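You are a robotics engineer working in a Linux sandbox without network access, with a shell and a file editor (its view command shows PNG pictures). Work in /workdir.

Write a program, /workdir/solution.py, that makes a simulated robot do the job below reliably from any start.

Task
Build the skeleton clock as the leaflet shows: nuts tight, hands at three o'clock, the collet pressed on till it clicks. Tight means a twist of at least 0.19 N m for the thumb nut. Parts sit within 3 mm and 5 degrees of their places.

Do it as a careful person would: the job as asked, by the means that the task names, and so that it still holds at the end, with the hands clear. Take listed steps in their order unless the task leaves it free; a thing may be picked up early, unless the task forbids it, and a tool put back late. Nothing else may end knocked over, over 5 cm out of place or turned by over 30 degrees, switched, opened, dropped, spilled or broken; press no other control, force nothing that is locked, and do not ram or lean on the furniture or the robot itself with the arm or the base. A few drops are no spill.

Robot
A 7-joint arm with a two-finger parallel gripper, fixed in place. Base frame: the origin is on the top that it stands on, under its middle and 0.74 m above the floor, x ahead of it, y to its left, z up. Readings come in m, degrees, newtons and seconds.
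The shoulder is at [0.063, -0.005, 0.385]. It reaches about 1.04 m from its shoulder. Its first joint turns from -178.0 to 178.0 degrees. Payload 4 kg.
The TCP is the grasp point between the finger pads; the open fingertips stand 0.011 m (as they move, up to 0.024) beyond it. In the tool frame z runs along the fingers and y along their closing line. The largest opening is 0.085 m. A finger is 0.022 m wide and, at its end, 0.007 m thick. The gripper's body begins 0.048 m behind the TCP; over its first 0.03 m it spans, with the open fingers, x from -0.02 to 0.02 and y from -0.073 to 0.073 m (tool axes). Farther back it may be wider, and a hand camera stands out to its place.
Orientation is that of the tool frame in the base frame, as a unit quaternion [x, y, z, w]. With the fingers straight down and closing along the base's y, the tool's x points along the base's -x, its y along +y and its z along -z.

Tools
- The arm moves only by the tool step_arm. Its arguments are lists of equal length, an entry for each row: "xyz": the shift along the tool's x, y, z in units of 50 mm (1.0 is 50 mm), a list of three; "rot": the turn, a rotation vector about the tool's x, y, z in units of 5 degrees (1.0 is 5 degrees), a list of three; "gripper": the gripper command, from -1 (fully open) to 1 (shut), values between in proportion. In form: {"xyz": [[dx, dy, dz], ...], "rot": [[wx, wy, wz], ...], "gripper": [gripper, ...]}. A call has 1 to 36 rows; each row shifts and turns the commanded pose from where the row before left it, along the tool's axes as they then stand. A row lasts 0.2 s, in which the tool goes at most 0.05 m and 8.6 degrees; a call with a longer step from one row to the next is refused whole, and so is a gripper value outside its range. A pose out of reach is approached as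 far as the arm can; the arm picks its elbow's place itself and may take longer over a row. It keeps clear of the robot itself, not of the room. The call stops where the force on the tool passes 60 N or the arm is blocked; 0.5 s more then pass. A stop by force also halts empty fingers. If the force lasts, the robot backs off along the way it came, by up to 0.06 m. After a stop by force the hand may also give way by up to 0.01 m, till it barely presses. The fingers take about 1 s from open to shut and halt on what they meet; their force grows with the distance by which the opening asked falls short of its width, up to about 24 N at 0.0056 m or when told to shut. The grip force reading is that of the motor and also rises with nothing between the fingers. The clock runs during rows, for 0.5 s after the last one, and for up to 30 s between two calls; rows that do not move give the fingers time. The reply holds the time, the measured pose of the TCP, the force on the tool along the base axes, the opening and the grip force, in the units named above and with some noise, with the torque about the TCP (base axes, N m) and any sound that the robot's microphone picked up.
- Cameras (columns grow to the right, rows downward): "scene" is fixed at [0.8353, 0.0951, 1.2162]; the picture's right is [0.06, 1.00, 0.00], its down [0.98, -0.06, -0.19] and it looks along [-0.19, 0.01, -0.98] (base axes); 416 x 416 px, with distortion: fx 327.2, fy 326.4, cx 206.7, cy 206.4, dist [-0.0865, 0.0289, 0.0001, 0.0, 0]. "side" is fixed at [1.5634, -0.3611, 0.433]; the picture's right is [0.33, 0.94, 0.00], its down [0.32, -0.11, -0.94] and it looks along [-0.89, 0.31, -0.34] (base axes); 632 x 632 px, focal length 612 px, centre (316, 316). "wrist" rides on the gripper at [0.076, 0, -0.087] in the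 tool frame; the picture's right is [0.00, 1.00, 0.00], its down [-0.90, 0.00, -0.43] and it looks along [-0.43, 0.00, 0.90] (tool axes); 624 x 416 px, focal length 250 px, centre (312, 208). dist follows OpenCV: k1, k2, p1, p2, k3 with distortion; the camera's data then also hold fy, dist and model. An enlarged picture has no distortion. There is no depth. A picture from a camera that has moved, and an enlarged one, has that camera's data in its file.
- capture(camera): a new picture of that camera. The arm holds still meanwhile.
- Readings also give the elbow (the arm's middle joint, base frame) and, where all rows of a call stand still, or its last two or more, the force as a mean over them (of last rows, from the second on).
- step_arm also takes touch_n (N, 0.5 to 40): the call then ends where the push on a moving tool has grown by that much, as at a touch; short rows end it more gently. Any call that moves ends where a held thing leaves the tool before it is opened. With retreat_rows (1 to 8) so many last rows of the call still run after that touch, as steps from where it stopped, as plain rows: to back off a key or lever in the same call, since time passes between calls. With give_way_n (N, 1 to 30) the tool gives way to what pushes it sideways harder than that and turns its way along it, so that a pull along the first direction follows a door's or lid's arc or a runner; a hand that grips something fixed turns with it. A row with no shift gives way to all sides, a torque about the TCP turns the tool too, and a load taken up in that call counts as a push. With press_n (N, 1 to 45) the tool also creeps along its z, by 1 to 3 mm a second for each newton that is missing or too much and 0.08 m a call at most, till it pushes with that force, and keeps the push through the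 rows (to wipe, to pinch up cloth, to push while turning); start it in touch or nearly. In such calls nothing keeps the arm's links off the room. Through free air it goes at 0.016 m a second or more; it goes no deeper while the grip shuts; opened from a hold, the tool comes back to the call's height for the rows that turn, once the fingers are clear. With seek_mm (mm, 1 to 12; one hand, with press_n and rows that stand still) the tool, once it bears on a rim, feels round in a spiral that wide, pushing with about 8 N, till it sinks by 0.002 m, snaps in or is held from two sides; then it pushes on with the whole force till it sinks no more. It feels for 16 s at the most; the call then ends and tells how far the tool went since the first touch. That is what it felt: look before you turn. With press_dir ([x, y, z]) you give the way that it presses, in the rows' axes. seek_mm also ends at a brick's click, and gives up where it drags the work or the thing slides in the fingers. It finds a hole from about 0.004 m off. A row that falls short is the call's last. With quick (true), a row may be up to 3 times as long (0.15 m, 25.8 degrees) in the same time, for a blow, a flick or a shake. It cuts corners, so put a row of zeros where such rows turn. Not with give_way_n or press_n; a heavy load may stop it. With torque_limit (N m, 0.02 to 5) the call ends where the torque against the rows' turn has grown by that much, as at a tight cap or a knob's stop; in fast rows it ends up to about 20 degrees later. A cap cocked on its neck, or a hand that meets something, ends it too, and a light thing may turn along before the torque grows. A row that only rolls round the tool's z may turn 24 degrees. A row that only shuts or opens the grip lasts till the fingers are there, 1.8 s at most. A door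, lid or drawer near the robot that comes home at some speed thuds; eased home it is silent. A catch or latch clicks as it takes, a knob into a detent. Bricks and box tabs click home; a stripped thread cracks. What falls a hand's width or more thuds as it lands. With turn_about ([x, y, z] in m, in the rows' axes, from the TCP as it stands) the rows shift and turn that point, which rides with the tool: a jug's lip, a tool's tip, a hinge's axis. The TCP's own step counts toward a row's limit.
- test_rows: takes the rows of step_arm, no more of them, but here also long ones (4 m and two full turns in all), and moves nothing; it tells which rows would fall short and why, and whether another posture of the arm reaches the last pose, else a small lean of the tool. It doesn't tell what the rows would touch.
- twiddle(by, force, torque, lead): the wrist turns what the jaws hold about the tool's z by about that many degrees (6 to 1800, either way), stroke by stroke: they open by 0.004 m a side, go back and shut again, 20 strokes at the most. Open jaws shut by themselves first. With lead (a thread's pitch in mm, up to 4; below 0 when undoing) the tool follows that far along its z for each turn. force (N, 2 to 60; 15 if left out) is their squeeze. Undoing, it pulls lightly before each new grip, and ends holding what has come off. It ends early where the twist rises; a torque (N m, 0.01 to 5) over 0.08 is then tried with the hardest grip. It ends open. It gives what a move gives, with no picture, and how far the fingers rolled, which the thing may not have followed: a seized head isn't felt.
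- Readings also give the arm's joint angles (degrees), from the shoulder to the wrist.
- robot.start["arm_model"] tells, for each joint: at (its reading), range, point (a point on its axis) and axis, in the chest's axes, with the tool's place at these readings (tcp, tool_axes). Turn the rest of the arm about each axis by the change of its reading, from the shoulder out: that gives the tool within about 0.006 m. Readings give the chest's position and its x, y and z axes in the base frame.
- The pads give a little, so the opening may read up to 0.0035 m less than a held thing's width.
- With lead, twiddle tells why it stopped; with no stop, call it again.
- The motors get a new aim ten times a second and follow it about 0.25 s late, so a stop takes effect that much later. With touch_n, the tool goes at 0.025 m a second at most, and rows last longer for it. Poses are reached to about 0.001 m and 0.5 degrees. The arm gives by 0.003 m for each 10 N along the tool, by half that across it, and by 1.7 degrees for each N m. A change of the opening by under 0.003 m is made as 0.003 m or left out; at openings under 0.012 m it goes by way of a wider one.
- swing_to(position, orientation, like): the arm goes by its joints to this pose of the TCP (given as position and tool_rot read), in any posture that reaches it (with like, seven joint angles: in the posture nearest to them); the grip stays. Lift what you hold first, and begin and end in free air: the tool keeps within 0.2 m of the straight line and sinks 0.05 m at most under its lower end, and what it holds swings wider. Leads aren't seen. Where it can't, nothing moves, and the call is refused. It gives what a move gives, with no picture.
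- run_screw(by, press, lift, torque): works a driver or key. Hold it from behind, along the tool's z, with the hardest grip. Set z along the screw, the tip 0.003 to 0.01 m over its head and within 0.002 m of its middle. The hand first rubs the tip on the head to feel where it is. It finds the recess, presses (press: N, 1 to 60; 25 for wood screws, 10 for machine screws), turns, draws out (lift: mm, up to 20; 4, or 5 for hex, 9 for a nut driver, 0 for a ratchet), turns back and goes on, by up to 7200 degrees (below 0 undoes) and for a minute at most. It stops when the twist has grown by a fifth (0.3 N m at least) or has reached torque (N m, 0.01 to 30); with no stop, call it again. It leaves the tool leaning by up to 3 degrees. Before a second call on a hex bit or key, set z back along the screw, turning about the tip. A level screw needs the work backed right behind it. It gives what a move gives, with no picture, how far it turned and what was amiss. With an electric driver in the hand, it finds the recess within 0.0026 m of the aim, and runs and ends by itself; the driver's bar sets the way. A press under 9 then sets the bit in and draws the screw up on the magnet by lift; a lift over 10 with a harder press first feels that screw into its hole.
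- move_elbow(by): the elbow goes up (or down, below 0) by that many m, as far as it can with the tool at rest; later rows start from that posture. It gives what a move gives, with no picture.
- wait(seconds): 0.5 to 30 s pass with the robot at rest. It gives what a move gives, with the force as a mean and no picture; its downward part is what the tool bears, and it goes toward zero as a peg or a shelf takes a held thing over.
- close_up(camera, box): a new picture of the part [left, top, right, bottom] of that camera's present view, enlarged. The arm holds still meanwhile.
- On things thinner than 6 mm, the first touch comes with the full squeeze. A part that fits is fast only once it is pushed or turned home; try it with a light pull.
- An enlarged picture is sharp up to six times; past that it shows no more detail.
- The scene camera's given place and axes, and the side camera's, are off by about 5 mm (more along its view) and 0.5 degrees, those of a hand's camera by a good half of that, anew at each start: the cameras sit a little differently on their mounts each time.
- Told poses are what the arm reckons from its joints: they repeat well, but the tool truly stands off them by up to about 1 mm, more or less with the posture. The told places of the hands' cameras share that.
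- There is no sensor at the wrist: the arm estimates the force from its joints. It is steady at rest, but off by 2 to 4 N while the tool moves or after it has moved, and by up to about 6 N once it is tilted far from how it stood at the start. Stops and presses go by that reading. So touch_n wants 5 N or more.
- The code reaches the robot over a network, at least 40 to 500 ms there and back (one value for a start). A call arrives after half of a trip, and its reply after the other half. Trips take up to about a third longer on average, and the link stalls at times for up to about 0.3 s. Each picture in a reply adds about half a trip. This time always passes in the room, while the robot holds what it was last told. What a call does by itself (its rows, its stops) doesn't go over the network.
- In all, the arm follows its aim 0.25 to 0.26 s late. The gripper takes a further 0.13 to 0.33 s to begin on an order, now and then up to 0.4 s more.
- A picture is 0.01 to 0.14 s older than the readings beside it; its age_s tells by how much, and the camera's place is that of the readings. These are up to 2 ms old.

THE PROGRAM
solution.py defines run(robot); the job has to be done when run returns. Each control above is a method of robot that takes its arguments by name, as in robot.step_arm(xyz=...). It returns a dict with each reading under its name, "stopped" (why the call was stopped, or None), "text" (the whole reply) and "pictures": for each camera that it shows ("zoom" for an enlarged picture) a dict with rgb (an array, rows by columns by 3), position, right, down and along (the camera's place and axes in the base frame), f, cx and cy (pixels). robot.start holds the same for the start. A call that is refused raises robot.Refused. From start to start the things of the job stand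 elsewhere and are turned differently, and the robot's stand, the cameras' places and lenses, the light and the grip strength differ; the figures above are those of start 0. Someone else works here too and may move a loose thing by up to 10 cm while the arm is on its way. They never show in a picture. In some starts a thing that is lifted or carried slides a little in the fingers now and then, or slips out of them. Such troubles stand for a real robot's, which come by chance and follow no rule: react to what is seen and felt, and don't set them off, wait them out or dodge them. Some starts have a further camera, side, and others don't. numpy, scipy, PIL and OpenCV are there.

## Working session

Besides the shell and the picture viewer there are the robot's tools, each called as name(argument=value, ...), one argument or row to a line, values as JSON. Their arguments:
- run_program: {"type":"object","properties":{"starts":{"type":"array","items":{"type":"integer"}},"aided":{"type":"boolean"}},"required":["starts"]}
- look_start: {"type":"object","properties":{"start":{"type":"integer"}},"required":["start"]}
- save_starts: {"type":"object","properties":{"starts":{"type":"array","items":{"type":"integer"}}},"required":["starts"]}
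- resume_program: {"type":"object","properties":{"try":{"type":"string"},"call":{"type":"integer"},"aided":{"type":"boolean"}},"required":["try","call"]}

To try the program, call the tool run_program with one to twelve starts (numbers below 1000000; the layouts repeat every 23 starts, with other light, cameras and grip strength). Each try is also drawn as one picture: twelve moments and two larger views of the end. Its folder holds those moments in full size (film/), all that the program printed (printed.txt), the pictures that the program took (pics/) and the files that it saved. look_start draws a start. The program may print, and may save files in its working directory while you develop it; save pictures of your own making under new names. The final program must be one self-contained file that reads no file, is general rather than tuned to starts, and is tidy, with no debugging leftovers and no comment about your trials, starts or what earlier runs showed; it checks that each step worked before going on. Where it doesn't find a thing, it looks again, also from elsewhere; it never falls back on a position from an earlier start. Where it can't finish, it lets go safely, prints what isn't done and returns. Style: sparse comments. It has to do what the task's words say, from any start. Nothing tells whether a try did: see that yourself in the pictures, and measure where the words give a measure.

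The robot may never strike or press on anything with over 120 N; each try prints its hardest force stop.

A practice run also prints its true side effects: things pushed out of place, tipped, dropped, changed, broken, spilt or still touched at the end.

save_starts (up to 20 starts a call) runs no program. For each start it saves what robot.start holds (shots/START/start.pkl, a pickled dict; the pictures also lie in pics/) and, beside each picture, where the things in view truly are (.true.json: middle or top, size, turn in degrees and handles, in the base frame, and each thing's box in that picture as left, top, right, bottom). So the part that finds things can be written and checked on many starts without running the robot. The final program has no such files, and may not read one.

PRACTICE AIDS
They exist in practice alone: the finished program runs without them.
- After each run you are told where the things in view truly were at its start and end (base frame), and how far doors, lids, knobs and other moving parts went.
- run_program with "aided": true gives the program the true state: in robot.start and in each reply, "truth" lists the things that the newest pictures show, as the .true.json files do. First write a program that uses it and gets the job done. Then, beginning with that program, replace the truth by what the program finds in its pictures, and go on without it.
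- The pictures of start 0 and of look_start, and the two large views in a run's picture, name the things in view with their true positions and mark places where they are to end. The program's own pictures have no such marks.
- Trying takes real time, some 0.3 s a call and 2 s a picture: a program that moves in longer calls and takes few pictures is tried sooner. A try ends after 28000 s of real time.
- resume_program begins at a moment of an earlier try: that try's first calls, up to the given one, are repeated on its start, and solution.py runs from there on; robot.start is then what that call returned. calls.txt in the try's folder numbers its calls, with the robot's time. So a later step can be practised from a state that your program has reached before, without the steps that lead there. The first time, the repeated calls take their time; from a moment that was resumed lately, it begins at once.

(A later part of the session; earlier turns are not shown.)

```bash
cd /workdir; cat src/c_arm.py src/d_plan.py
```

```text
# ---------------------------------------------------------------- the arm

SHOULDER, UPPER_ARM, FOREARM, HAND = np.array([60.0, 0, 385]), 421.0, 314.0, 310.0
FOLDED, STRETCHED = 254.0, 723.0
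MOUNT = frame(np.array([[0, 1, 0], [-0.9028, 0, -0.43], [-0.43, 0, 0.9028]]).T, (76.2, 0, -86.5))
OPEN, PAD = 85.0, 11.0


class Setback(Exception):
    """A step did not work out; the job takes it up again."""


class Missing(Exception):
    """A part is nowhere to be seen."""


def tool_at(point, heading, tilt, roll=0.0):
    """The camera's side faces heading; the fingers lean that way by tilt and across it by roll."""
    return at(*point) @ rz(heading) @ rx(180 + roll) @ ry(tilt)


def azimuth(point):
    return bearing(point[:2] - SHOULDER[:2])


def polar(T):
    """A tool pose as azimuth, radius, height, heading from the azimuth, tilt and roll."""
    tilt, roll = np.degrees([np.arctan2(T[2, 0], -T[2, 2]), np.arcsin(np.clip(-T[2, 1], -1, 1))])
    heading = wrap(bearing(T[:2, 1]) + 90 - azimuth(T[:, 3]))
    return np.array([azimuth(T[:, 3]), flat(T[:3, 3] - SHOULDER), T[2, 3], heading, tilt, roll])


def from_polar(turn, radius, height, heading=0.0, tilt=0.0, roll=0.0):
    return tool_at(carry(at(*SHOULDER[:2]) @ rz(turn), (radius, 0, height)), turn + heading, tilt, roll)


def wrist_of(T):
    return T[:3, 3] - HAND * T[:3, 2] - SHOULDER


def within_reach(T):
    """The pose, lowered or pushed outward as far as the arm's span demands."""
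    wrist = wrist_of(T)
    sink = min(0, np.sqrt(max(STRETCHED ** 2 - flat(wrist) ** 2, 0)) - wrist[2])
    push = max(0, np.sqrt(max(FOLDED ** 2 - wrist[2] ** 2, 0)) / flat(wrist) - 1)
    return at(*push * wrist[:2], sink) @ T


def elbow_of(wrist):
    span = norm(wrist)
    rise = np.arccos(np.clip((UPPER_ARM ** 2 + span ** 2 - FOREARM ** 2) / (2 * UPPER_ARM * span), -1, 1))
    slope = np.arcsin(wrist[2] / span) + rise
    return UPPER_ARM * np.r_[np.cos(slope) * wrist[:2] / flat(wrist), np.sin(slope)]


def reachable(T):
    wrist = wrist_of(T)
    if not FOLDED < norm(wrist) < STRETCHED or abs(bearing(wrist)) > 85 or abs(polar(T)[3]) > 155:
        return False
    return (wrist - elbow_of(wrist)) @ T[:3, 2] > FOREARM * np.cos(np.radians(108))


def sidelong(T):
    """How far the fingers lean out of the arm's plane."""
    x, y, _ = wrist_of(T)
    return np.degrees(np.arcsin(np.clip((x * T[1, 2] - y * T[0, 2]) / np.hypot(x, y), -1, 1)))


def forearm_sweep(T):
    """Points where the forearm may be; the elbow swings aside when the fingers lean sidelong."""
    wrist = wrist_of(T)
    forearm = np.linspace(wrist, elbow_of(wrist), 8)
    return SHOULDER + np.concatenate([carry(rotor(k * sidelong(T) * wrist / norm(wrist)), forearm) for k in (0, 0.7, 1.4)])


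def fingertip(width):
    """How far the fingertips stand beyond the TCP."""
    return 11 + np.sqrt(57.15 ** 2 - (width / 2 - 5.35) ** 2) - 43.4


def hand_boxes(narrow, wide):
    """The room that the hand takes at openings from narrow to wide: corners in (x, |y|, z)."""
    a, b, tip = narrow / 2, wide / 2, fingertip(narrow)
    links = np.linspace((b + 32, tip - 37), (max(b + 32, 68), tip - 78), 4)
    return np.array([
        [(-PAD, a, tip - 38), (PAD, b + 8, tip)],
        [(-PAD, a, tip - 38), (PAD, b + 14, tip - 11)],
        [(-20, a, -63), (20, b + 14, tip - 37)],
        *[[(-14, a, -98), (14, y, z)] for y, z in links],
        [(-38, 0, -140), (38, 43, -63)],
        [(-64, 0, -125), (98, 20, -72)],
        [(0, 0, -172), (80, 48, -138)],
        [(-48, 0, -360), (48, 48, -140)]])


@lru_cache(maxsize=None)
def finger_shape(width):
    s = Shape(1.0, None)
    for (x0, y0, z0), (x1, y1, z1) in hand_boxes(width, width)[:-3]:
        for a, b in ((y0, y1), (-y1, -y0)):
            s.block(np.array([(x0, a), (x1, a), (x1, b), (x0, b)]), z0, z1)
    return s


def gaps(boxes, points):
    """The distance of each point, given in the tool's frame, from the nearest box."""
    q = np.c_[points[:, 0], np.abs(points[:, 1]), points[:, 2]][:, None]
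    return norm(np.maximum(np.maximum(boxes[:, 0] - q, q - boxes[:, 1]), 0), axis=2).min(1)


def lowest(boxes, T):
    up = T[2, :3]
    return T[2, 3] + (np.minimum(boxes[:, 0] * up, boxes[:, 1] * up)[:, ::2].sum(1) - abs(up[1]) * boxes[:, 1, 1]).min()


class Arm:
    """The robot, in the frame that its hand camera measures in."""

    def __init__(self, robot):
        self.robot, self.skews, self.seating, self.opening = robot, [], np.eye(4), OPEN
        self.note(robot.start)

    def note(self, reply):
        self.reply = reply
        skew = np.median(self.skews[-9:], axis=0) if self.skews else 0
        self.T = frame(Rotation.from_quat(reply['tool_rot']).as_matrix(), 1000 * np.array(reply['position']) + skew)
        self.aim, self.width, self.push = self.T, 1000 * reply['grip_width'], reply['ft_force'][2]
        return reply

    def rows(self, poses, step=45.0, turn=8.0, rest=0):
        shifts, turns, T = [], [], self.aim
        for goal in poses:
            shift, spin = goal[:3, 3] - T[:3, 3], rotvec(inv(T) @ goal)
            n = int(max(norm(shift) / step, norm(spin) / turn)) + 1
            for _ in range(n):
                shifts.append((shift @ T[:3, :3] / n / 50).tolist())
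                turns.append((spin / n / 5).tolist())
                T = at(*shift / n) @ T @ rotor(spin / n)
        return shifts + [[0.0] * 3] * rest, turns + [[0.0] * 3] * rest

    def move(self, *poses, step=45.0, turn=8.0, rest=0, **guard):
        """Goes through the poses in straight lines; gives the reason if it was stopped."""
        shifts, turns = self.rows(poses, step, turn, rest)
        for i in range(0, len(shifts), 36):
            grip = [1 - 2 * self.opening / OPEN] * len(shifts[i:i + 36])
            self.note(self.robot.step_arm(xyz=shifts[i:i + 36], rot=turns[i:i + 36], gripper=grip, **guard))
            if self.reply['stopped']:
                return self.reply['stopped']
        if max(self.miss(poses[-1])) < 2.5:
            self.aim = midway(self.T, poses[-1])

    def shift(self, x=0.0, y=0.0, z=0.0, **how):
        return self.move(at(x, y, z) @ self.aim, **how)

    def miss(self, goal):
        return norm(goal[:3, 3] - self.T[:3, 3]), norm(rotvec(inv(self.T) @ goal))

    def settle(self, goal, within=0.5):
        for _ in range(3):
            distance, angle = self.miss(goal)
            if distance < within and angle < 0.35:
                break
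            self.move(goal, step=15, rest=2)

    def lower(self, depth, step=4.0):
        """Goes down till it bears on something; tells whether it does."""
        goal, idle = self.aim[2, 3] - depth, self.push
        for _ in range(4):
            height = self.T[2, 3]
            if not self.shift(z=goal - self.aim[2, 3], step=step, rest=2, touch_n=8):
                break
            if self.push > idle + 4 or self.T[2, 3] > height - 0.7:
                return True
        return self.push > idle + 2.5

    def straighten(self):
        """Raises the elbow where it has drifted aside."""
        if abs(self.reply['joint angles'][2]) > 30:
            self.note(self.robot.move_elbow(by=0.2))

    @property
    def flipped(self):
        return abs(self.reply['joint angles'][4]) > 100

    def unwind(self, T):
        """Takes up the arm's usual posture at a pose in free air."""
        self.note(self.robot.move_elbow(by=0.2))
        if max(self.miss(T)) > 5 or np.abs(self.reply['joint angles'])[[2, 4, 6]].max() > 45:
            usual = [float(azimuth(T[:, 3])), 35, 0, 60, 0, 85, 0]
            self.note(self.robot.swing_to(position=(T[:3, 3] / 1000).tolist(), like=usual,
                                          orientation=Rotation.from_matrix(T[:3, :3]).as_quat().tolist()))

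    def seek(self):
        """Feels round for a pin's way into the held thing."""
        self.shift(rest=3, press_n=8, seek_mm=4, press_dir=(-self.T[2, :3]).tolist())

    def press(self, force):
        """Pushes along the fingers; tells whether something clicked."""
        self.shift(rest=8, press_n=force)
        return any(sound in str(self.reply.get('heard')) for sound in ('click', 'snap'))

    def twiddle(self, angle, torque):
        """Screws a nut on; tells whether the twist rose to that torque."""
        self.note(self.robot.twiddle(by=angle, force=15, torque=torque, lead=1.0))
        self.opening = self.width
        return 'torque asked' in (self.reply['stopped'] or '')

    def grip(self, opening):
        self.opening = opening
        self.shift()

    def look(self, point=None, half=None):
        """A picture from the hand, enlarged to show about half mm around point."""
        box = np.array([0, 0, 624, 416])
        if point is not None:
            view = Picture(np.zeros((1, 1, 3)), 250, (312, 208), self.T @ MOUNT)
            size = np.clip(half * view.f / max(view.depth(point), 30), 42, 208) * np.array([1.5, 1])
            middle = np.clip(view.project(point), size, box[2:] - size)
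            box = np.round(np.r_[middle - size, middle + size])
        picture = Picture.taken(self.robot.close_up(camera='wrist', box=[int(v) for v in box])['pictures']['zoom'])
        self.T = picture.T @ inv(MOUNT)
        self.skews.append(self.T[:3, 3] - 1000 * np.array(self.reply['position']))
        picture.T = picture.T @ self.seating
        picture.blockers = [(finger_shape(round(self.width)), self.T)]
        return picture

    def overview(self):
        tiles = []
        for u, v in 136 * np.indices((3, 3)).reshape(2, -1).T:
            reply = self.robot.close_up(camera='scene', box=[int(u), int(v), int(u) + 144, int(v) + 144])
            tiles.append(Picture.taken(reply['pictures']['zoom']))
        return stitched(tiles)


# ---------------------------------------------------------------- planning

# A place to pinch: its middle, its width, how far the fingers may pass it, the normal of its faces if flat.
Hold = namedtuple('Hold', 'point width depth normal', defaults=[None])
HUB = Hold((0, 0, 40), 12, 10)
BOSS = [Hold((0, 0, 6.3), 14, 4.5), Hold((0, 0, 8.3), 14, 3), Hold((0, 0, 5), 10, 4.5, UP)]
HOLDS = {
    'pillar': [Hold((0, 0, 36), 15.8, 14), Hold((0, 0, 42), 15.8, 7), Hold((0, 0, 24), 48, 6, UP)],
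    'nut': [Hold((0, 0, 7), 24.8, 4.5), Hold((0, 0, 5.9), 11.7, 7, UP)],
    'collet': [Hold((0, 0, 6.6), 13.8, 4.5), Hold((0, 0, 4), 13.8, 4.5), Hold((0, 0, 6.6), COLLET_TOP, 4.5, UP)],
    'barrel': [HUB, Hold((0, 0, 15.3), 71.4, 7)], 'copper gear': [HUB, Hold((0, 0, 22), 61.4, 7)],
    'brass gear': [HUB, Hold((0, 0, 27), 51.4, 7)], 'escape gear': [HUB, Hold((0, 0, 32), 43, 7)],
    'anchor': [HUB, Hold((0, 0, 16), 12, 10)], 'bell': [Hold((0, 0, 24.5), 14, 3), Hold((0, 0, 4), 51.4, 3)],
    'hour hand': BOSS, 'minute hand': BOSS, 'plate': [Hold((0, -22, 2), 12, 4.5, (1, 0, 0))],
    'ring': [Hold((0, -22.7, 8.5), 6, 4.5, (1, 0, 0)), *[Hold((x, 0, 8.5), 6, 4.5, (0, 1, 0)) for x in (-23, 23)]],
}
PLAY = 7.0
DEPTHS = [(11, 14), (11, 10), (11, 7), (11, 4.5), (8, 6), (8, 4.5), (11, 3), (6, 4.5), (8, 3), (5, 3), (4, 2), (11, 0.5)]
MOST_TILT = {'nut': 3, 'plate': 27, 'ring': 27}
OVERHANG = {'plate': 10, 'collet': 7.5, 'nut': 6}  # how far the fingers may reach below a thing that they put down


@lru_cache(maxsize=None)
def bulk(name):
    shape = SHAPES[name]
    _, first = np.unique(np.floor(shape.cloud[:, :3] / (1.6 * shape.pitch)), axis=0, return_index=True)
    return shape.cloud[first, :3]


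def stand_points():
    plate = np.mgrid[0:134:7, -128:223:7, 68:101:16].reshape(3, -1).T
    column = [circle(30) * 55 + (60, 0, z) for z in range(100, 440, 15)]
    foot = [circle(100) * 125 + (0, 0, z) for z in range(0, 68, 10)]
    return np.concatenate([plate, *column, *foot])


class Thing:
    def __init__(self, name, T, doubt=5.0):
        self.name, self.shape, self.T, self.doubt = name, SHAPES[name], T, doubt
        self.fitted, self.moved, self.trouble = False, False, 0

    @property
    def middle(self):
        return carry(self.T, self.shape.middle)

    @property
    def points(self):
        return carry(self.T, bulk(self.name))

    def obstacle(self, snug):
        """Its points, and the margin to keep from them; in a snug place the leaflet's edges may be brushed."""
        if self.name == 'tray':
            return self.points - 2.5 * UP, 2.0
        if self.name == 'leaflet' and snug:
            return self.middle + 0.96 * (self.points - self.middle), 0.0
        return self.points, 0.0 if snug else self.doubt + 4 * (self.name == 'leaflet')


def clearance(places, thing):
    return flat(places[:, None] - thing.points[::3]).min(1)


class Room:
    """What the hand has to keep clear of."""
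    STAND = stand_points()

    def __init__(self, things=(), bumps=(), snug=False):
        self.parts = [(self.STAND, 4.0)] + [(bump, 1.0) for bump in bumps] + [t.obstacle(snug) for t in things]
        self.balls = np.array([(*p.mean(0), norm(p - p.mean(0), axis=1).max() + margin) for p, margin in self.parts])
        self.tall, self.snug = [t.points[t.points[:, 2] > 120] for t in things if t.name == 'leaflet'], snug

    def crowding(self, T, boxes, least=0.7, easy=8.0):
        """A cost for nearness to things, infinite where the hand comes nearer than least."""
        back, cost = inv(T), 0.0
        low, high = boxes[:, 0].min(0), boxes[:, 1].max(0)
        low[1] = -high[1]
        for i in np.nonzero(gaps(boxes, carry(back, self.balls[:, :3])) < self.balls[:, 3] + easy)[0]:
            points, margin = carry(back, self.parts[i][0]), self.parts[i][1]
            points = points[((points > low - easy - margin) & (points < high + easy + margin)).all(1)]
            gap = gaps(boxes, points).min(initial=1e3) - margin
            if gap < least:
                return np.inf
            cost += max(0, easy - gap) ** 2 / 8
        if wrist_of(T)[2] < -60 and any(cdist(points, forearm_sweep(T)).min() < 55 for points in self.tall):
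            return np.inf
        return cost

    def clear(self, T, boxes, least):
        return self.crowding(T, boxes, least, least) < np.inf

    def in_sight(self, eye, point):
        ray = eye - point
        for points, _ in self.parts:
            along = (points - point) @ ray / (ray @ ray)
            if ((norm(points - point - np.outer(along, ray), axis=1) < 14) & (along > 0.25) & (along < 1)).any():
                return False
        return True

    def route(self, start, goal, boxes):
        """Poses from start to goal: up, across at the lowest height that is clear, and down."""
        def column(end, height):
            """Where to go up or down, so as to miss the stand's overhang."""
            for out in (0, 15, 30, 50, 80):
                foot = end + (0, out, 0, 0, 0, 0)
                if all(stand.clear(from_polar(*foot[:2], z, *foot[3:]), boxes, 0.5) for z in np.linspace(end[2], height, 6)):
                    return foot
            return end

        stand, ends = Room(), (polar(start), polar(goal))
        least = 75 if flat(goal[:, 3] - start[:, 3]) > 160 else 18
        for height in max(start[2, 3], goal[2, 3]) + np.array([0, 20, 45, 75, 110, 150, 200, 260]):
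            a, b = (column(end, height) for end in ends)
            change = np.abs(b - a) * (np.radians(max(a[1], b[1])), 1, 0, 5, 5, 5)
            n = int(max(norm(change[:2]), norm(change[3:])) / 38) + 1
            across = [within_reach(from_polar(*c[:2], height, *c[3:])) for c in np.linspace(a, b, n + 1)]
            if all(lowest(boxes, T) > least and self.clear(T, boxes, 10) for T in across[1:-1]):
                if all(self.clear(T, boxes, 0.5) for T in (across[0], across[-1])):
                    break
        way_out, way_in = ([from_polar(*foot)] if foot[1] > end[1] else [] for foot, end in zip((a, b), ends))
        return way_out + across + way_in + [goal]


def squared(held, hold):
    """The pose in the tool that a thing takes once the fingers have shut on it."""
    axis = held[:3, :3] @ (UP if hold.normal is None else hold.normal)
    aligned = axis * ((1, 0, 1) if hold.normal is None else (0, 1, 0))
    point = carry(held, hold.point)
    turn = Rotation.align_vectors([aligned], [axis])[0].as_matrix()
    return frame(turn, point * (1, 0, 1)) @ at(*-point) @ held


class Grasp:
    """A tool pose at a thing, with the thing's pose in the tool and where it is to go."""

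    def __init__(self, thing, hold, tool):
        self.thing, self.hold, self.tool, self.held = thing, hold, tool, inv(tool) @ thing.T
        span = hold.width + 2 * hold.depth * np.tan(np.radians(norm(rotvec(squared(self.held, hold) @ inv(self.held)))))
        self.opening = float(np.clip(span + PLAY, 14, OPEN))
        self.boxes = hand_boxes(min(span + 2.2, OPEN), self.opening + 1)
        self.origin, self.tries, self.doubted = thing.T, 0, False
        self.cost = self.goal = self.aside = None

    def retreat(self, gap):
        """The way back along the fingers till their tips are that far short of the thing."""
        points = carry(self.held, bulk(self.thing.name))
        return at(z=points[np.abs(points[:, 0]) < 25, 2].min() - gap - fingertip(self.hold.width))


def awkwardness(T):
    heading, tilt, roll = polar(T)[3:]
    crouch = max(0, 400 - norm(wrist_of(T))) * max(0, tilt) / 1500
    return (heading / 50) ** 2 + abs(tilt) / 8 + (sidelong(T) / 15) ** 2 + abs(roll) + crouch


def pinches(thing, hold, floor, heading, tilt, roll):
    """The grasps from that direction that are clear of the thing's other pieces and of the floor, the deepest first."""
    for across, depth in DEPTHS:
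        if depth <= hold.depth and (across == PAD or tilt):
            offset = at((PAD - across) * np.sign(tilt), 0, depth - fingertip(hold.width))
            grasp = Grasp(thing, hold, tool_at(carry(thing.T, hold.point), heading, tilt, roll) @ offset)
            if not (reachable(grasp.tool) and reachable(at(z=22) @ grasp.tool)):
                break
            if lowest(grasp.boxes, grasp.tool) > floor + 1.4:
                if gaps(grasp.boxes, carry(grasp.held, bulk(thing.name))).min() > 0.5:
                    grasp.cost = 0.5 * (PAD - across) + 6 * (1 - depth / hold.depth)
                    grasp.held = squared(grasp.held, hold)
                    yield grasp


def headings(thing, hold, roll):
    """The headings from which the hold can be pinched with that roll."""
    if hold.normal is not None:
        normal = thing.T[:3, :3] @ hold.normal
        return [bearing(normal) + a for a in (-90, 90) if abs(normal[2]) < 0.5 and abs(roll) < 10]
    if 12 < lean(thing.T) < 168:
        return [bearing(thing.T[:2, 2]) + a for a in (0, 180) if abs(roll) < 10]
    tippable = thing.name == 'pillar' and thing.points[:, 2].min() < 4 and abs(roll) > 10
    return [azimuth(thing.middle) + a for a in range(-150, 151, 15) if tippable or not roll]


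def grasps(thing, room, tilt, roll):
    floor = min(thing.points[:, 2].min(), TRAY_TOP + 1) if thing.name == 'plate' else thing.points[:, 2].min()
    for rank, hold in enumerate(HOLDS[thing.name]):
        if rank and lean(thing.T) < 12 and thing.name not in ('ring', 'pillar'):
            break
        for heading in headings(thing, hold, roll):
            for grasp in islice(pinches(thing, hold, floor, heading, tilt, roll), None if room.snug else 1):
                grasp.cost += 3 * rank + awkwardness(grasp.tool) + room.crowding(grasp.tool, grasp.boxes)
                passing = at(z=22) @ grasp.tool, at(z=50) @ grasp.tool, grasp.tool @ grasp.retreat(25)
                if grasp.cost < np.inf and all(room.clear(T, grasp.boxes, 0.7) for T in passing):
                    yield grasp
                    break


def seats(pose, grasp):
    """The poses that will do for the held thing at its seat."""
    return [pose @ rz(a) for a in range(0, 360, 360 if grasp.thing.shape.period == 360 else 15)]


def rests(spots, slant, grasp):
    """Poses in which the held thing rests on one of the spots, leaning by slant, or else as it lay."""
    across, poses = grasp.held[1, :3] * (1, 1, 0), []
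    if slant is None:
        attitudes = [frame(grasp.origin[:3, :3])]
    else:
        attitudes = [rotor(a * across / norm(across)) for a in {slant, -slant} if norm(across) > 0.5]
    for T in attitudes:
        T = rz(-90 - bearing((T @ inv(grasp.held))[:2, 1])) @ T @ at(*-grasp.thing.shape.middle)
        T = at(z=-carry(T, bulk(grasp.thing.name))[:, 2].min()) @ T
        if (T @ inv(grasp.held))[2, 2] < -0.4:
            poses += [at(*spot) @ rz(azimuth(spot) + a) @ T for spot in spots for a in range(-90, 91, 30)]
    return poses


def best_goal(grasp, goals, room, most_tilt):
    """The cost and the pose of the handiest of these goals; a lying thing is best left with its top outward."""
    def askew(goal):
        return (12 < lean(goal) < 168) * abs(wrap(bearing(goal[:2, 2]) - azimuth(goal[:, 3]))) / 6

    best, back = (np.inf, None), inv(grasp.held)
    goals = [goal for goal in goals if 180 - lean(goal @ back) <= most_tilt]
    for cost, i in sorted((awkwardness(goal @ back) + askew(goal), i) for i, goal in enumerate(goals)):
        T = goals[i] @ back
        if cost > best[0]:
            break
        floor = carry(goals[i], bulk(grasp.thing.name))[:, 2].min() - OVERHANG.get(grasp.thing.name, 0)
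        if reachable(T) and reachable(at(z=70) @ T) and lowest(grasp.boxes, T) > floor + 0.7:
            best = min(best, (cost + room.crowding(T, grasp.boxes), goals[i]), key=itemgetter(0))
    return best


def plan(thing, poses, ways, room, now):
    """The handiest grasp for any of the ways, each (goals, most tilt, cost of the steps that follow)."""
    @lru_cache(maxsize=None)
    def options(tilt, roll):
        found = [grasp for T in poses for grasp in grasps(Thing(thing.name, T), room, tilt, roll)]
        for grasp in found:
            grasp.cost += abs(polar(grasp.tool)[3] - polar(now)[3]) / 60
        return sorted(found, key=lambda grasp: grasp.cost)[:None if thing.shape.period == 360 else 4 * len(poses)]

    slants = product(range(-50, 66, 5), (0, -5, 5, -9, 9, -22, 22, -29, 29))
    slants = sorted((abs(tilt) / (4 if lean(thing.T) < 12 else 8) + abs(roll), tilt, roll) for tilt, roll in slants)
    least, best = np.inf, None
    for (goals, most_tilt, detour), (bound, tilt, roll) in product(ways, slants):
        for grasp in options(tilt, roll) if detour + bound < least else ():
            if detour + grasp.cost < least:
                cost, goal = best_goal(grasp, goals(grasp), room, most_tilt)
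                if detour + grasp.cost + cost < least:
                    least, best, grasp.goal, grasp.aside = detour + grasp.cost + cost, grasp, goal, detour > 0
    if best:
        thing.T, best.thing, best.cost = best.origin, thing, least
    return best
```

```bash
cd /workdir; cat src/e_bench.py
```

```text
# ---------------------------------------------------------------- finding things

# A step of the leaflet: the part, its seat on the slate, and the top of the pins that it goes over.
Step = namedtuple('Step', 'name seat top')
STEPS = [
    *[Step('pillar', at(*spot, SLATE_TOP), 79) for spot in STUDS],
    Step('barrel', at(*BARREL, SLATE_TOP), 77),
    Step('copper gear', at(*CENTRE, SLATE_TOP), 108),
    Step('brass gear', at(*THIRD, SLATE_TOP), 71),
    Step('escape gear', at(*ESCAPE, SLATE_TOP), 71),
    Step('anchor', at(*ANCHOR, SLATE_TOP + 1), 71),
    Step('plate', at(z=PLATE_TOP - 4), 108),
    Step('bell', at(*POST, 36), 68),
    *[Step('nut', at(*spot, PLATE_TOP), 79) for spot in STUDS],
    Step('ring', at(z=PLATE_TOP + 0.5), 108),
    Step('hour hand', at(z=78.8) @ rz(-90), 108),
    Step('minute hand', at(z=88.5), 108),
    Step('collet', at(z=98.8), 108),
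]
KIT = Counter([step.name for step in STEPS] + ['slate', 'leaflet', 'tray', 'tray'])
LOOKALIKES = [('pillar', 'nut', 'collet'), ('barrel', 'copper gear', 'brass gear'),
              ('anchor', 'hour hand', 'minute hand'), ('escape gear', 'bell'), ('plate',), ('ring',)]
TINTED, SMALL = sum(LOOKALIKES[:3], ()), sum(LOOKALIKES[:4], ())


def lookalikes(name):
    return next(group for group in LOOKALIKES if name in group)


def parallax(point, A, B):
    a, b = A[:3, 3] - point, B[:3, 3] - point
    return np.degrees(np.arctan2(norm(np.cross(a, b)), a @ b))


class Bench:
    """Keeps track of what lies where, and moves the hand among it."""

    def __init__(self, robot):
        self.arm, self.things, self.bumps, self.mirages, self.hints = Arm(robot), [], [], [], []
        self.slate = self.grasp = self.drift = self.spots = None
        self.surveys = 0

    def room(self, without=None, snug=False):
        return Room([t for t in self.things if t is not without], self.bumps, snug)

    def named(self, name):
        return [t for t in self.things if t.name == name and not t.fitted]

    @property
    def missing(self):
        return list((KIT - Counter(t.name for t in self.things)).elements())

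    def support(self, point):
        for thing, low, high, top in ([(self.slate, (-75, -99), (75, 150), SLATE_TOP)] * bool(self.slate) +
                                      [(tray, -TRAY, TRAY, TRAY_TOP) for tray in self.named('tray')]):
            place = carry(inv(thing.T), point)[:2]
            if (place > low).all() and (place < high).all():
                return top
        return 0.0

    def boxes(self):
        boxes = hand_boxes(0, max(self.arm.width, self.arm.opening))
        if self.grasp:
            points = carry(self.grasp.held, bulk(self.grasp.thing.name))
            points[:, 1] = np.abs(points[:, 1])
            boxes = np.r_[boxes, [[points.min(0) * (1, 0, 1), points.max(0)]]]
        return boxes

    def check_grip(self):
        if self.grasp and self.arm.width < 2:
            thing, place, self.grasp = self.grasp.thing, self.arm.T[:3, 3], None
            thing.T, thing.doubt = at(*place[:2], self.support(place)) @ at(*-thing.shape.middle * (1, 1, 0)), 15.0
            self.arm.opening = 40
            raise Setback(f'the {thing.name} slipped out')

    def head_for(self, goal):
        arm = self.arm
        arm.straighten()
        route = self.room(self.grasp and self.grasp.thing).route(arm.aim, goal, self.boxes())
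        stopped = arm.move(*route, step=40, rest=3)
        self.check_grip()
        return not stopped and max(arm.miss(goal)) < 3.5

    def travel(self, goal):
        if self.arm.flipped or not self.head_for(goal):
            aloft = from_polar(np.clip(azimuth(self.arm.T[:, 3]), -50, 50), 540, 380)
            self.head_for(aloft)
            if self.arm.T[2, 3] > 300:
                self.arm.unwind(aloft)
            if not self.head_for(goal):
                raise Setback('the arm did not get there')

    def look(self, point=None, half=None):
        picture = self.arm.look(point, half)
        if self.grasp:
            self.grasp.thing.T = self.arm.T @ self.grasp.held
        near = self.arm.T[:3, 3] if point is None else point
        picture.blockers += [(t.shape, t.T) for t in self.things if t.doubt <= 1 and t.name not in ('tray', 'leaflet')
                             and norm(t.middle - near) < t.shape.radius + 90]
        return picture

    def view(self, point, half, distance=100, unlike=None):
        """A picture of what lies around point, from another direction than that of the camera unlike."""
        def cost(T):
            return awkwardness(T) + self.arm.miss(T)[1] / 40 + self.arm.miss(T)[0] / 200 + norm(T[:3, 3] - point) / 15

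        self.arm.opening = self.arm.opening if self.grasp else 60
        room, boxes = self.room(self.grasp and self.grasp.thing), self.boxes()
        poses = [tool_at(point, azimuth(point) + heading, tilt) @ at(-15, side, -distance - more)
                 for heading in range(-90, 91, 30) for tilt in (-15, 0, 15, 30, 45)
                 for side in (-85, 85) for more in (0, 40, 90, 150)]
        for T in sorted(poses, key=cost):
            if unlike is None or parallax(point, T @ MOUNT, unlike) > 28:
                if reachable(T) and lowest(boxes, T) > 40 and room.clear(T, boxes, 10):
                    if room.in_sight((T @ MOUNT)[:3, 3], point):
                        self.travel(T)
                        return self.look(point, half)
        raise Setback('no place to look from')

    # -- from afar

    def gather(self, picture, names, centre, radius, surplus, fallen=False):
        """Looks for those things of the named kinds that are not accounted for."""
        missing = [name for name in self.missing if name in names]
        cells = (busy_cells if fallen else grid_cells)(picture, missing, centre, radius)
        for _, name, T in discover(picture, missing, cells, surplus, fallen):
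            thing = Thing(name, T)
            height = self.support(thing.middle) if name in HOLDS else 0
            height = PLATE_REST if name == 'plate' and height == TRAY_TOP else height
            height += thing.middle[2] - thing.points[:, 2].min()
            thing.T = at(*picture.meet(picture.project(thing.middle), height) - thing.middle) @ T
            self.things.append(thing)

    def gather_rest(self, picture, names, centre, radius):
        """Looks for plain steel and for what has fallen over, wherever the hand is not in the way."""
        from_hand = picture.depth(self.arm.T[:3, 3]) < 200
        for low, high in hand_boxes(0, self.arm.width)[:-3] if from_hand else self.boxes():
            for side in (-1, 1):
                corners = np.array(list(product(*zip(low - 4, high + 4)))) * (1, side, 1)
                picture.claim_hull(carry(self.arm.T, corners))
        self.gather(picture, names, centre, radius, -0.1, fallen=True)

    def survey(self):
        """Takes stock with the fixed camera, the arm drawn back."""
        self.travel(from_polar((np.clip(azimuth(self.arm.T[:, 3]), -40, 40), -55, 55)[self.surveys % 3], 240, 450))
        self.surveys += 1
        picture = self.arm.overview()
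        if self.drift is not None:
            picture.T = self.drift @ picture.T
        for thing in list(self.things):
            settled = thing.fitted or thing.name == 'peg' or thing is self.slate and thing.doubt < 5
            if not settled and not (self.grasp and thing is self.grasp.thing):
                score, T = search(picture, thing.shape, [thing.T], 25)[0]
                if score < 0.8 * plain(thing.name) or flat(T[:, 3] - thing.T[:, 3]) > 12:
                    self.things.remove(thing)
        self.claim(picture, [t for t in self.things if t.name in ('leaflet', 'slate')])
        self.gather(picture, ['slate', 'leaflet'], (450, 0), 700, 0.05)
        if self.slate not in self.things:
            self.adopt_slate(picture)
        table, within = table_mask(picture, self.slate.T)
        picture.blank(~within)
        bare, middle = picture.copy(), self.slate.middle
        bare.blank(picture.claimed)
        self.claim(bare, self.named('tray'))
        self.gather(bare, ['tray'], middle, 500, 0)
        parts = [t for t in self.things + self.mirages if t.name in HOLDS]
        self.claim(picture, parts)
        self.gather(picture, ['plate', 'ring'], middle, 650, 0.1)
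        self.gather(picture, TINTED, middle, 700, 0.05)
        picture.claim_hull(Room.STAND)
        self.gather_rest(picture, SMALL, middle, 700)
        self.hints = [spot for spot, _ in busy_spots(picture, middle, 700)]
        self.chart(picture, table)

    def adopt_slate(self, picture):
        if not self.named('slate'):
            self.things += [self.slate] * bool(self.slate)
            raise Setback('the slate is not in view')
        found = self.named('slate')[0]
        found.T = register([picture], found.shape, found.T, None)[0]
        if self.slate:
            self.move_clock(found.T @ inv(self.slate.T))
        self.slate = found

    @staticmethod
    def claim(picture, things):
        for thing in things:
            picture.claim(thing.shape, thing.T)

    def chart(self, picture, table):
        """Notes places to put things down, each with the radius that is free around it."""
        grid = np.array([from_polar(a, r, 0)[:3, 3] for r in range(300, 621, 20) for a in np.arange(-120, 121, 1200 / r)])
        free = picture.value(cv2.distanceTransform(np.uint8(table), cv2.DIST_L2, 3), grid) * picture.depth(grid) / picture.f
        for tray in self.named('tray'):
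            inset = (TRAY - np.abs(carry(inv(tray.T), grid)[:, :2])).min(1)
            grid[inset > 0, 2], free[inset > 0] = TRAY_TOP, inset[inset > 0]
        for thing in self.things:
            if thing.name != 'tray':
                free = np.minimum(free, clearance(grid, thing) - 25 * (lean(thing.T) > 7))
        free = np.minimum(free, flat(grid[:, None] - Room.STAND[::9]).min(1) - 110)
        self.spots = np.c_[grid, free][free > 12]

    def free_spots(self, thing):
        spots, free = self.spots[:, :3], self.spots[:, 3]
        for other in self.things:
            if other is not thing and other.name != 'tray':
                free = np.minimum(free, clearance(spots, other))
        spare, chosen = free - flat(bulk(thing.name) - thing.shape.middle).max(), []
        for i in np.argsort(flat(spots - thing.middle) / 30 + 2 * spots[:, 2] - np.minimum(spare, 30)):
            if spare[i] > 8 and len(chosen) < 7 and all(norm(spots[i] - spot) > 30 + 20 * len(chosen) for spot in chosen):
                chosen.append(spots[i])
        return chosen

    def scan(self, point, name, radius):
        """Looks for a missing part around point with the hand's camera."""
        point = np.r_[point[:2], 0]
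        picture = self.view(point, radius + 35, radius + 60)
        self.claim(picture, [t for t in self.things + self.mirages if t.name not in ('slate', 'tray')])
        self.gather_rest(picture, [name], point, radius)

    def looks(self, name):
        """The ways to look for a missing part, the likeliest first."""
        for mirage in [t for t in self.mirages if t.name == name][-1:]:
            yield partial(self.scan, mirage.middle, name, 130)
        for forget in (False, False, True):
            if forget:
                self.mirages.clear()
            yield self.survey
            for other in [t for t in self.things if t.name in lookalikes(name) and t.doubt > 1.5]:
                yield partial(self.identify, other)
            for spot in sorted(self.hints, key=lambda spot: flat(spot - self.slate.middle)):
                yield partial(self.things.append, Thing(name, at(*spot[:2], self.support(spot)), 10.0))
        for radius, step in ((480, 28), (720, 19), (270, 45)):
            for turn in step * np.array([0, 1, -1, 2, -2]):
                yield partial(self.scan, from_polar(azimuth(self.slate.middle) + turn, radius, 0)[:3, 3], name, 170)

    def find(self, name, seat):
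        """A loose part of that kind, near the seat if there are several, and close pictures of it."""
        looks = self.looks(name)
        for _ in range(50):
            if self.named(name):
                thing = min(self.named(name), key=lambda t: flat(t.middle - seat) * (1 + t.trouble))
                thing.trouble += 1
                try:
                    return thing, self.identify(thing)
                except Setback:
                    if thing.name == name:
                        self.things.remove(thing)
                        self.mirages.append(thing)
            if name in self.missing:
                with suppress(Setback):
                    next(looks, lambda: None)()
        raise Missing(f'no loose {name} is to be found')

    # -- the slate

    @property
    def landmark(self):
        """The piece of the clock that shows best where it stands."""
        return next((t for t in self.things if t.name == 'plate' and t.fitted), self.slate)

    def move_clock(self, shift):
        for thing in self.things:
            if thing.fitted or thing is self.slate:
                thing.T = shift @ thing.T

    def clock_stays(self, picture, T):
        here, nearby = (search(picture, self.landmark.shape, [T], reach, 0.4)[0][0] for reach in (2, 40))
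        return here > 0.4 and nearby < here + 0.15

    def calibrate(self):
        """Measures where the clock stands, and how the camera sits on the hand, from several sides."""
        mark, arm, pictures = self.landmark, self.arm, []
        middle = carry(self.slate.T, (0, 30, 40))
        for heading, tilt, side in ((0, 0, 100), (-65, 0, 0), (0, 14, 0), (65, 0, 0), (0, 0, -100), (0, -12, 0)):
            T = tool_at(middle, azimuth(middle) + heading, tilt) @ at(-35, side, -165)
            while not self.room(self.grasp and self.grasp.thing).clear(T, self.boxes(), 15):
                T = at(z=20) @ T
            if reachable(T):
                self.travel(T)
                pictures.append(self.look(middle, 150))
        mount = freedom((3,) * 3, (0.2,) * 3) if self.drift is None else None
        T, correction = register(pictures, mark.shape, mark.T, mount)
        for picture in pictures:
            picture.T = picture.T @ correction
        if sum(self.clock_stays(picture, T) for picture in pictures) < len(pictures) - 1:
            self.slate.doubt = 5.0
            self.survey()
            raise Setback('the slate has moved')
        guess = mark.middle
        self.move_clock(T @ inv(mark.T))
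        arm.seating, self.slate.doubt = arm.seating @ correction, 0.0
        if self.drift is None:
            self.drift = at(*(mark.middle - guess)[:2])
            self.spots[:, :3] = carry(self.drift, self.spots[:, :3])
            for thing in self.things:
                if thing is not mark:
                    thing.T = self.drift @ thing.T

    # -- from close by

    def refresh(self, picture, thing):
        """Brings the loose things around this one up to date."""
        for other in sorted(self.things, key=lambda t: -t.shape.radius):
            near = norm(other.middle - thing.middle) < other.shape.radius + 70
            if near and other.doubt > 1 and other not in (thing, self.slate):
                coarse = min(1, 2.5 / other.shape.grain)
                T = search(picture, other.shape, [other.T], 12, coarse)[0][1]
                T = fit([picture], other.shape, T, FLAT, other.shape.grain * coarse, 0.5)
                if rate([picture], other.shape, T) > plain(other.name):
                    other.T, other.doubt = T, 1.0

    def identify(self, thing):
        """Settles from close by what the thing is and how it lies; gives the pictures."""
        def best(options):
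            return max(((credit(pictures, name, T) / plain(name) + 0.03 * (name == thing.name), name, T)
                        for name, T in options), key=itemgetter(0))

        spot, reach = np.r_[thing.middle[:2], thing.points[:, 2].min()], 18 + max(thing.doubt, 4)
        thing.doubt, half = max(thing.doubt, 5.0), max(75, thing.shape.radius + 30)
        pictures = [self.view(thing.middle, half, 100 + thing.shape.radius / 3)]
        self.refresh(pictures[0], thing)
        floors = {spot[2], 0, PLATE_REST} if thing.name == 'plate' else {spot[2]}
        options = [(name, upright_near(pictures[0], SHAPES[name], (*spot[:2], z), reach))
                   for name in lookalikes(thing.name) for z in floors]
        score, name, T = best(options)
        if (score < 1.3 or lean(thing.T) > 7 or name == 'collet') and name in SMALL:
            if score < 1.3 or name == thing.name:
                options += [(kind, T) for kind in {name, thing.name} for T in fallen_near(pictures[0], SHAPES[kind], spot, reach)]
            score, name, T = best(options)
            if score > 0.8:
                pictures.append(self.view(carry(T, SHAPES[name].middle), half, unlike=pictures[0].T))
                score, name, T = best([(kind, triangulate(pictures, SHAPES[kind], T)) for kind, T in options])
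        if score < 0.95:
            raise Setback(f'the {thing.name} is not where it was')
        thing.T, thing.doubt = T, 1.5
        if name != thing.name:
            self.rename(thing, name)
            raise Setback(f'that is the {name}')
        return pictures

    def rename(self, thing, name):
        """Gives the thing its true name; another that bore it wrongly takes the old one."""
        doubtful = [other for other in self.named(name) if other.doubt > 1]
        if sum(other.name == name for other in self.things) >= KIT[name] and doubtful:
            self.things.remove(doubtful[-1])
            self.things.append(Thing(thing.name, doubtful[-1].T))
        thing.name, thing.shape = name, SHAPES[name]
```

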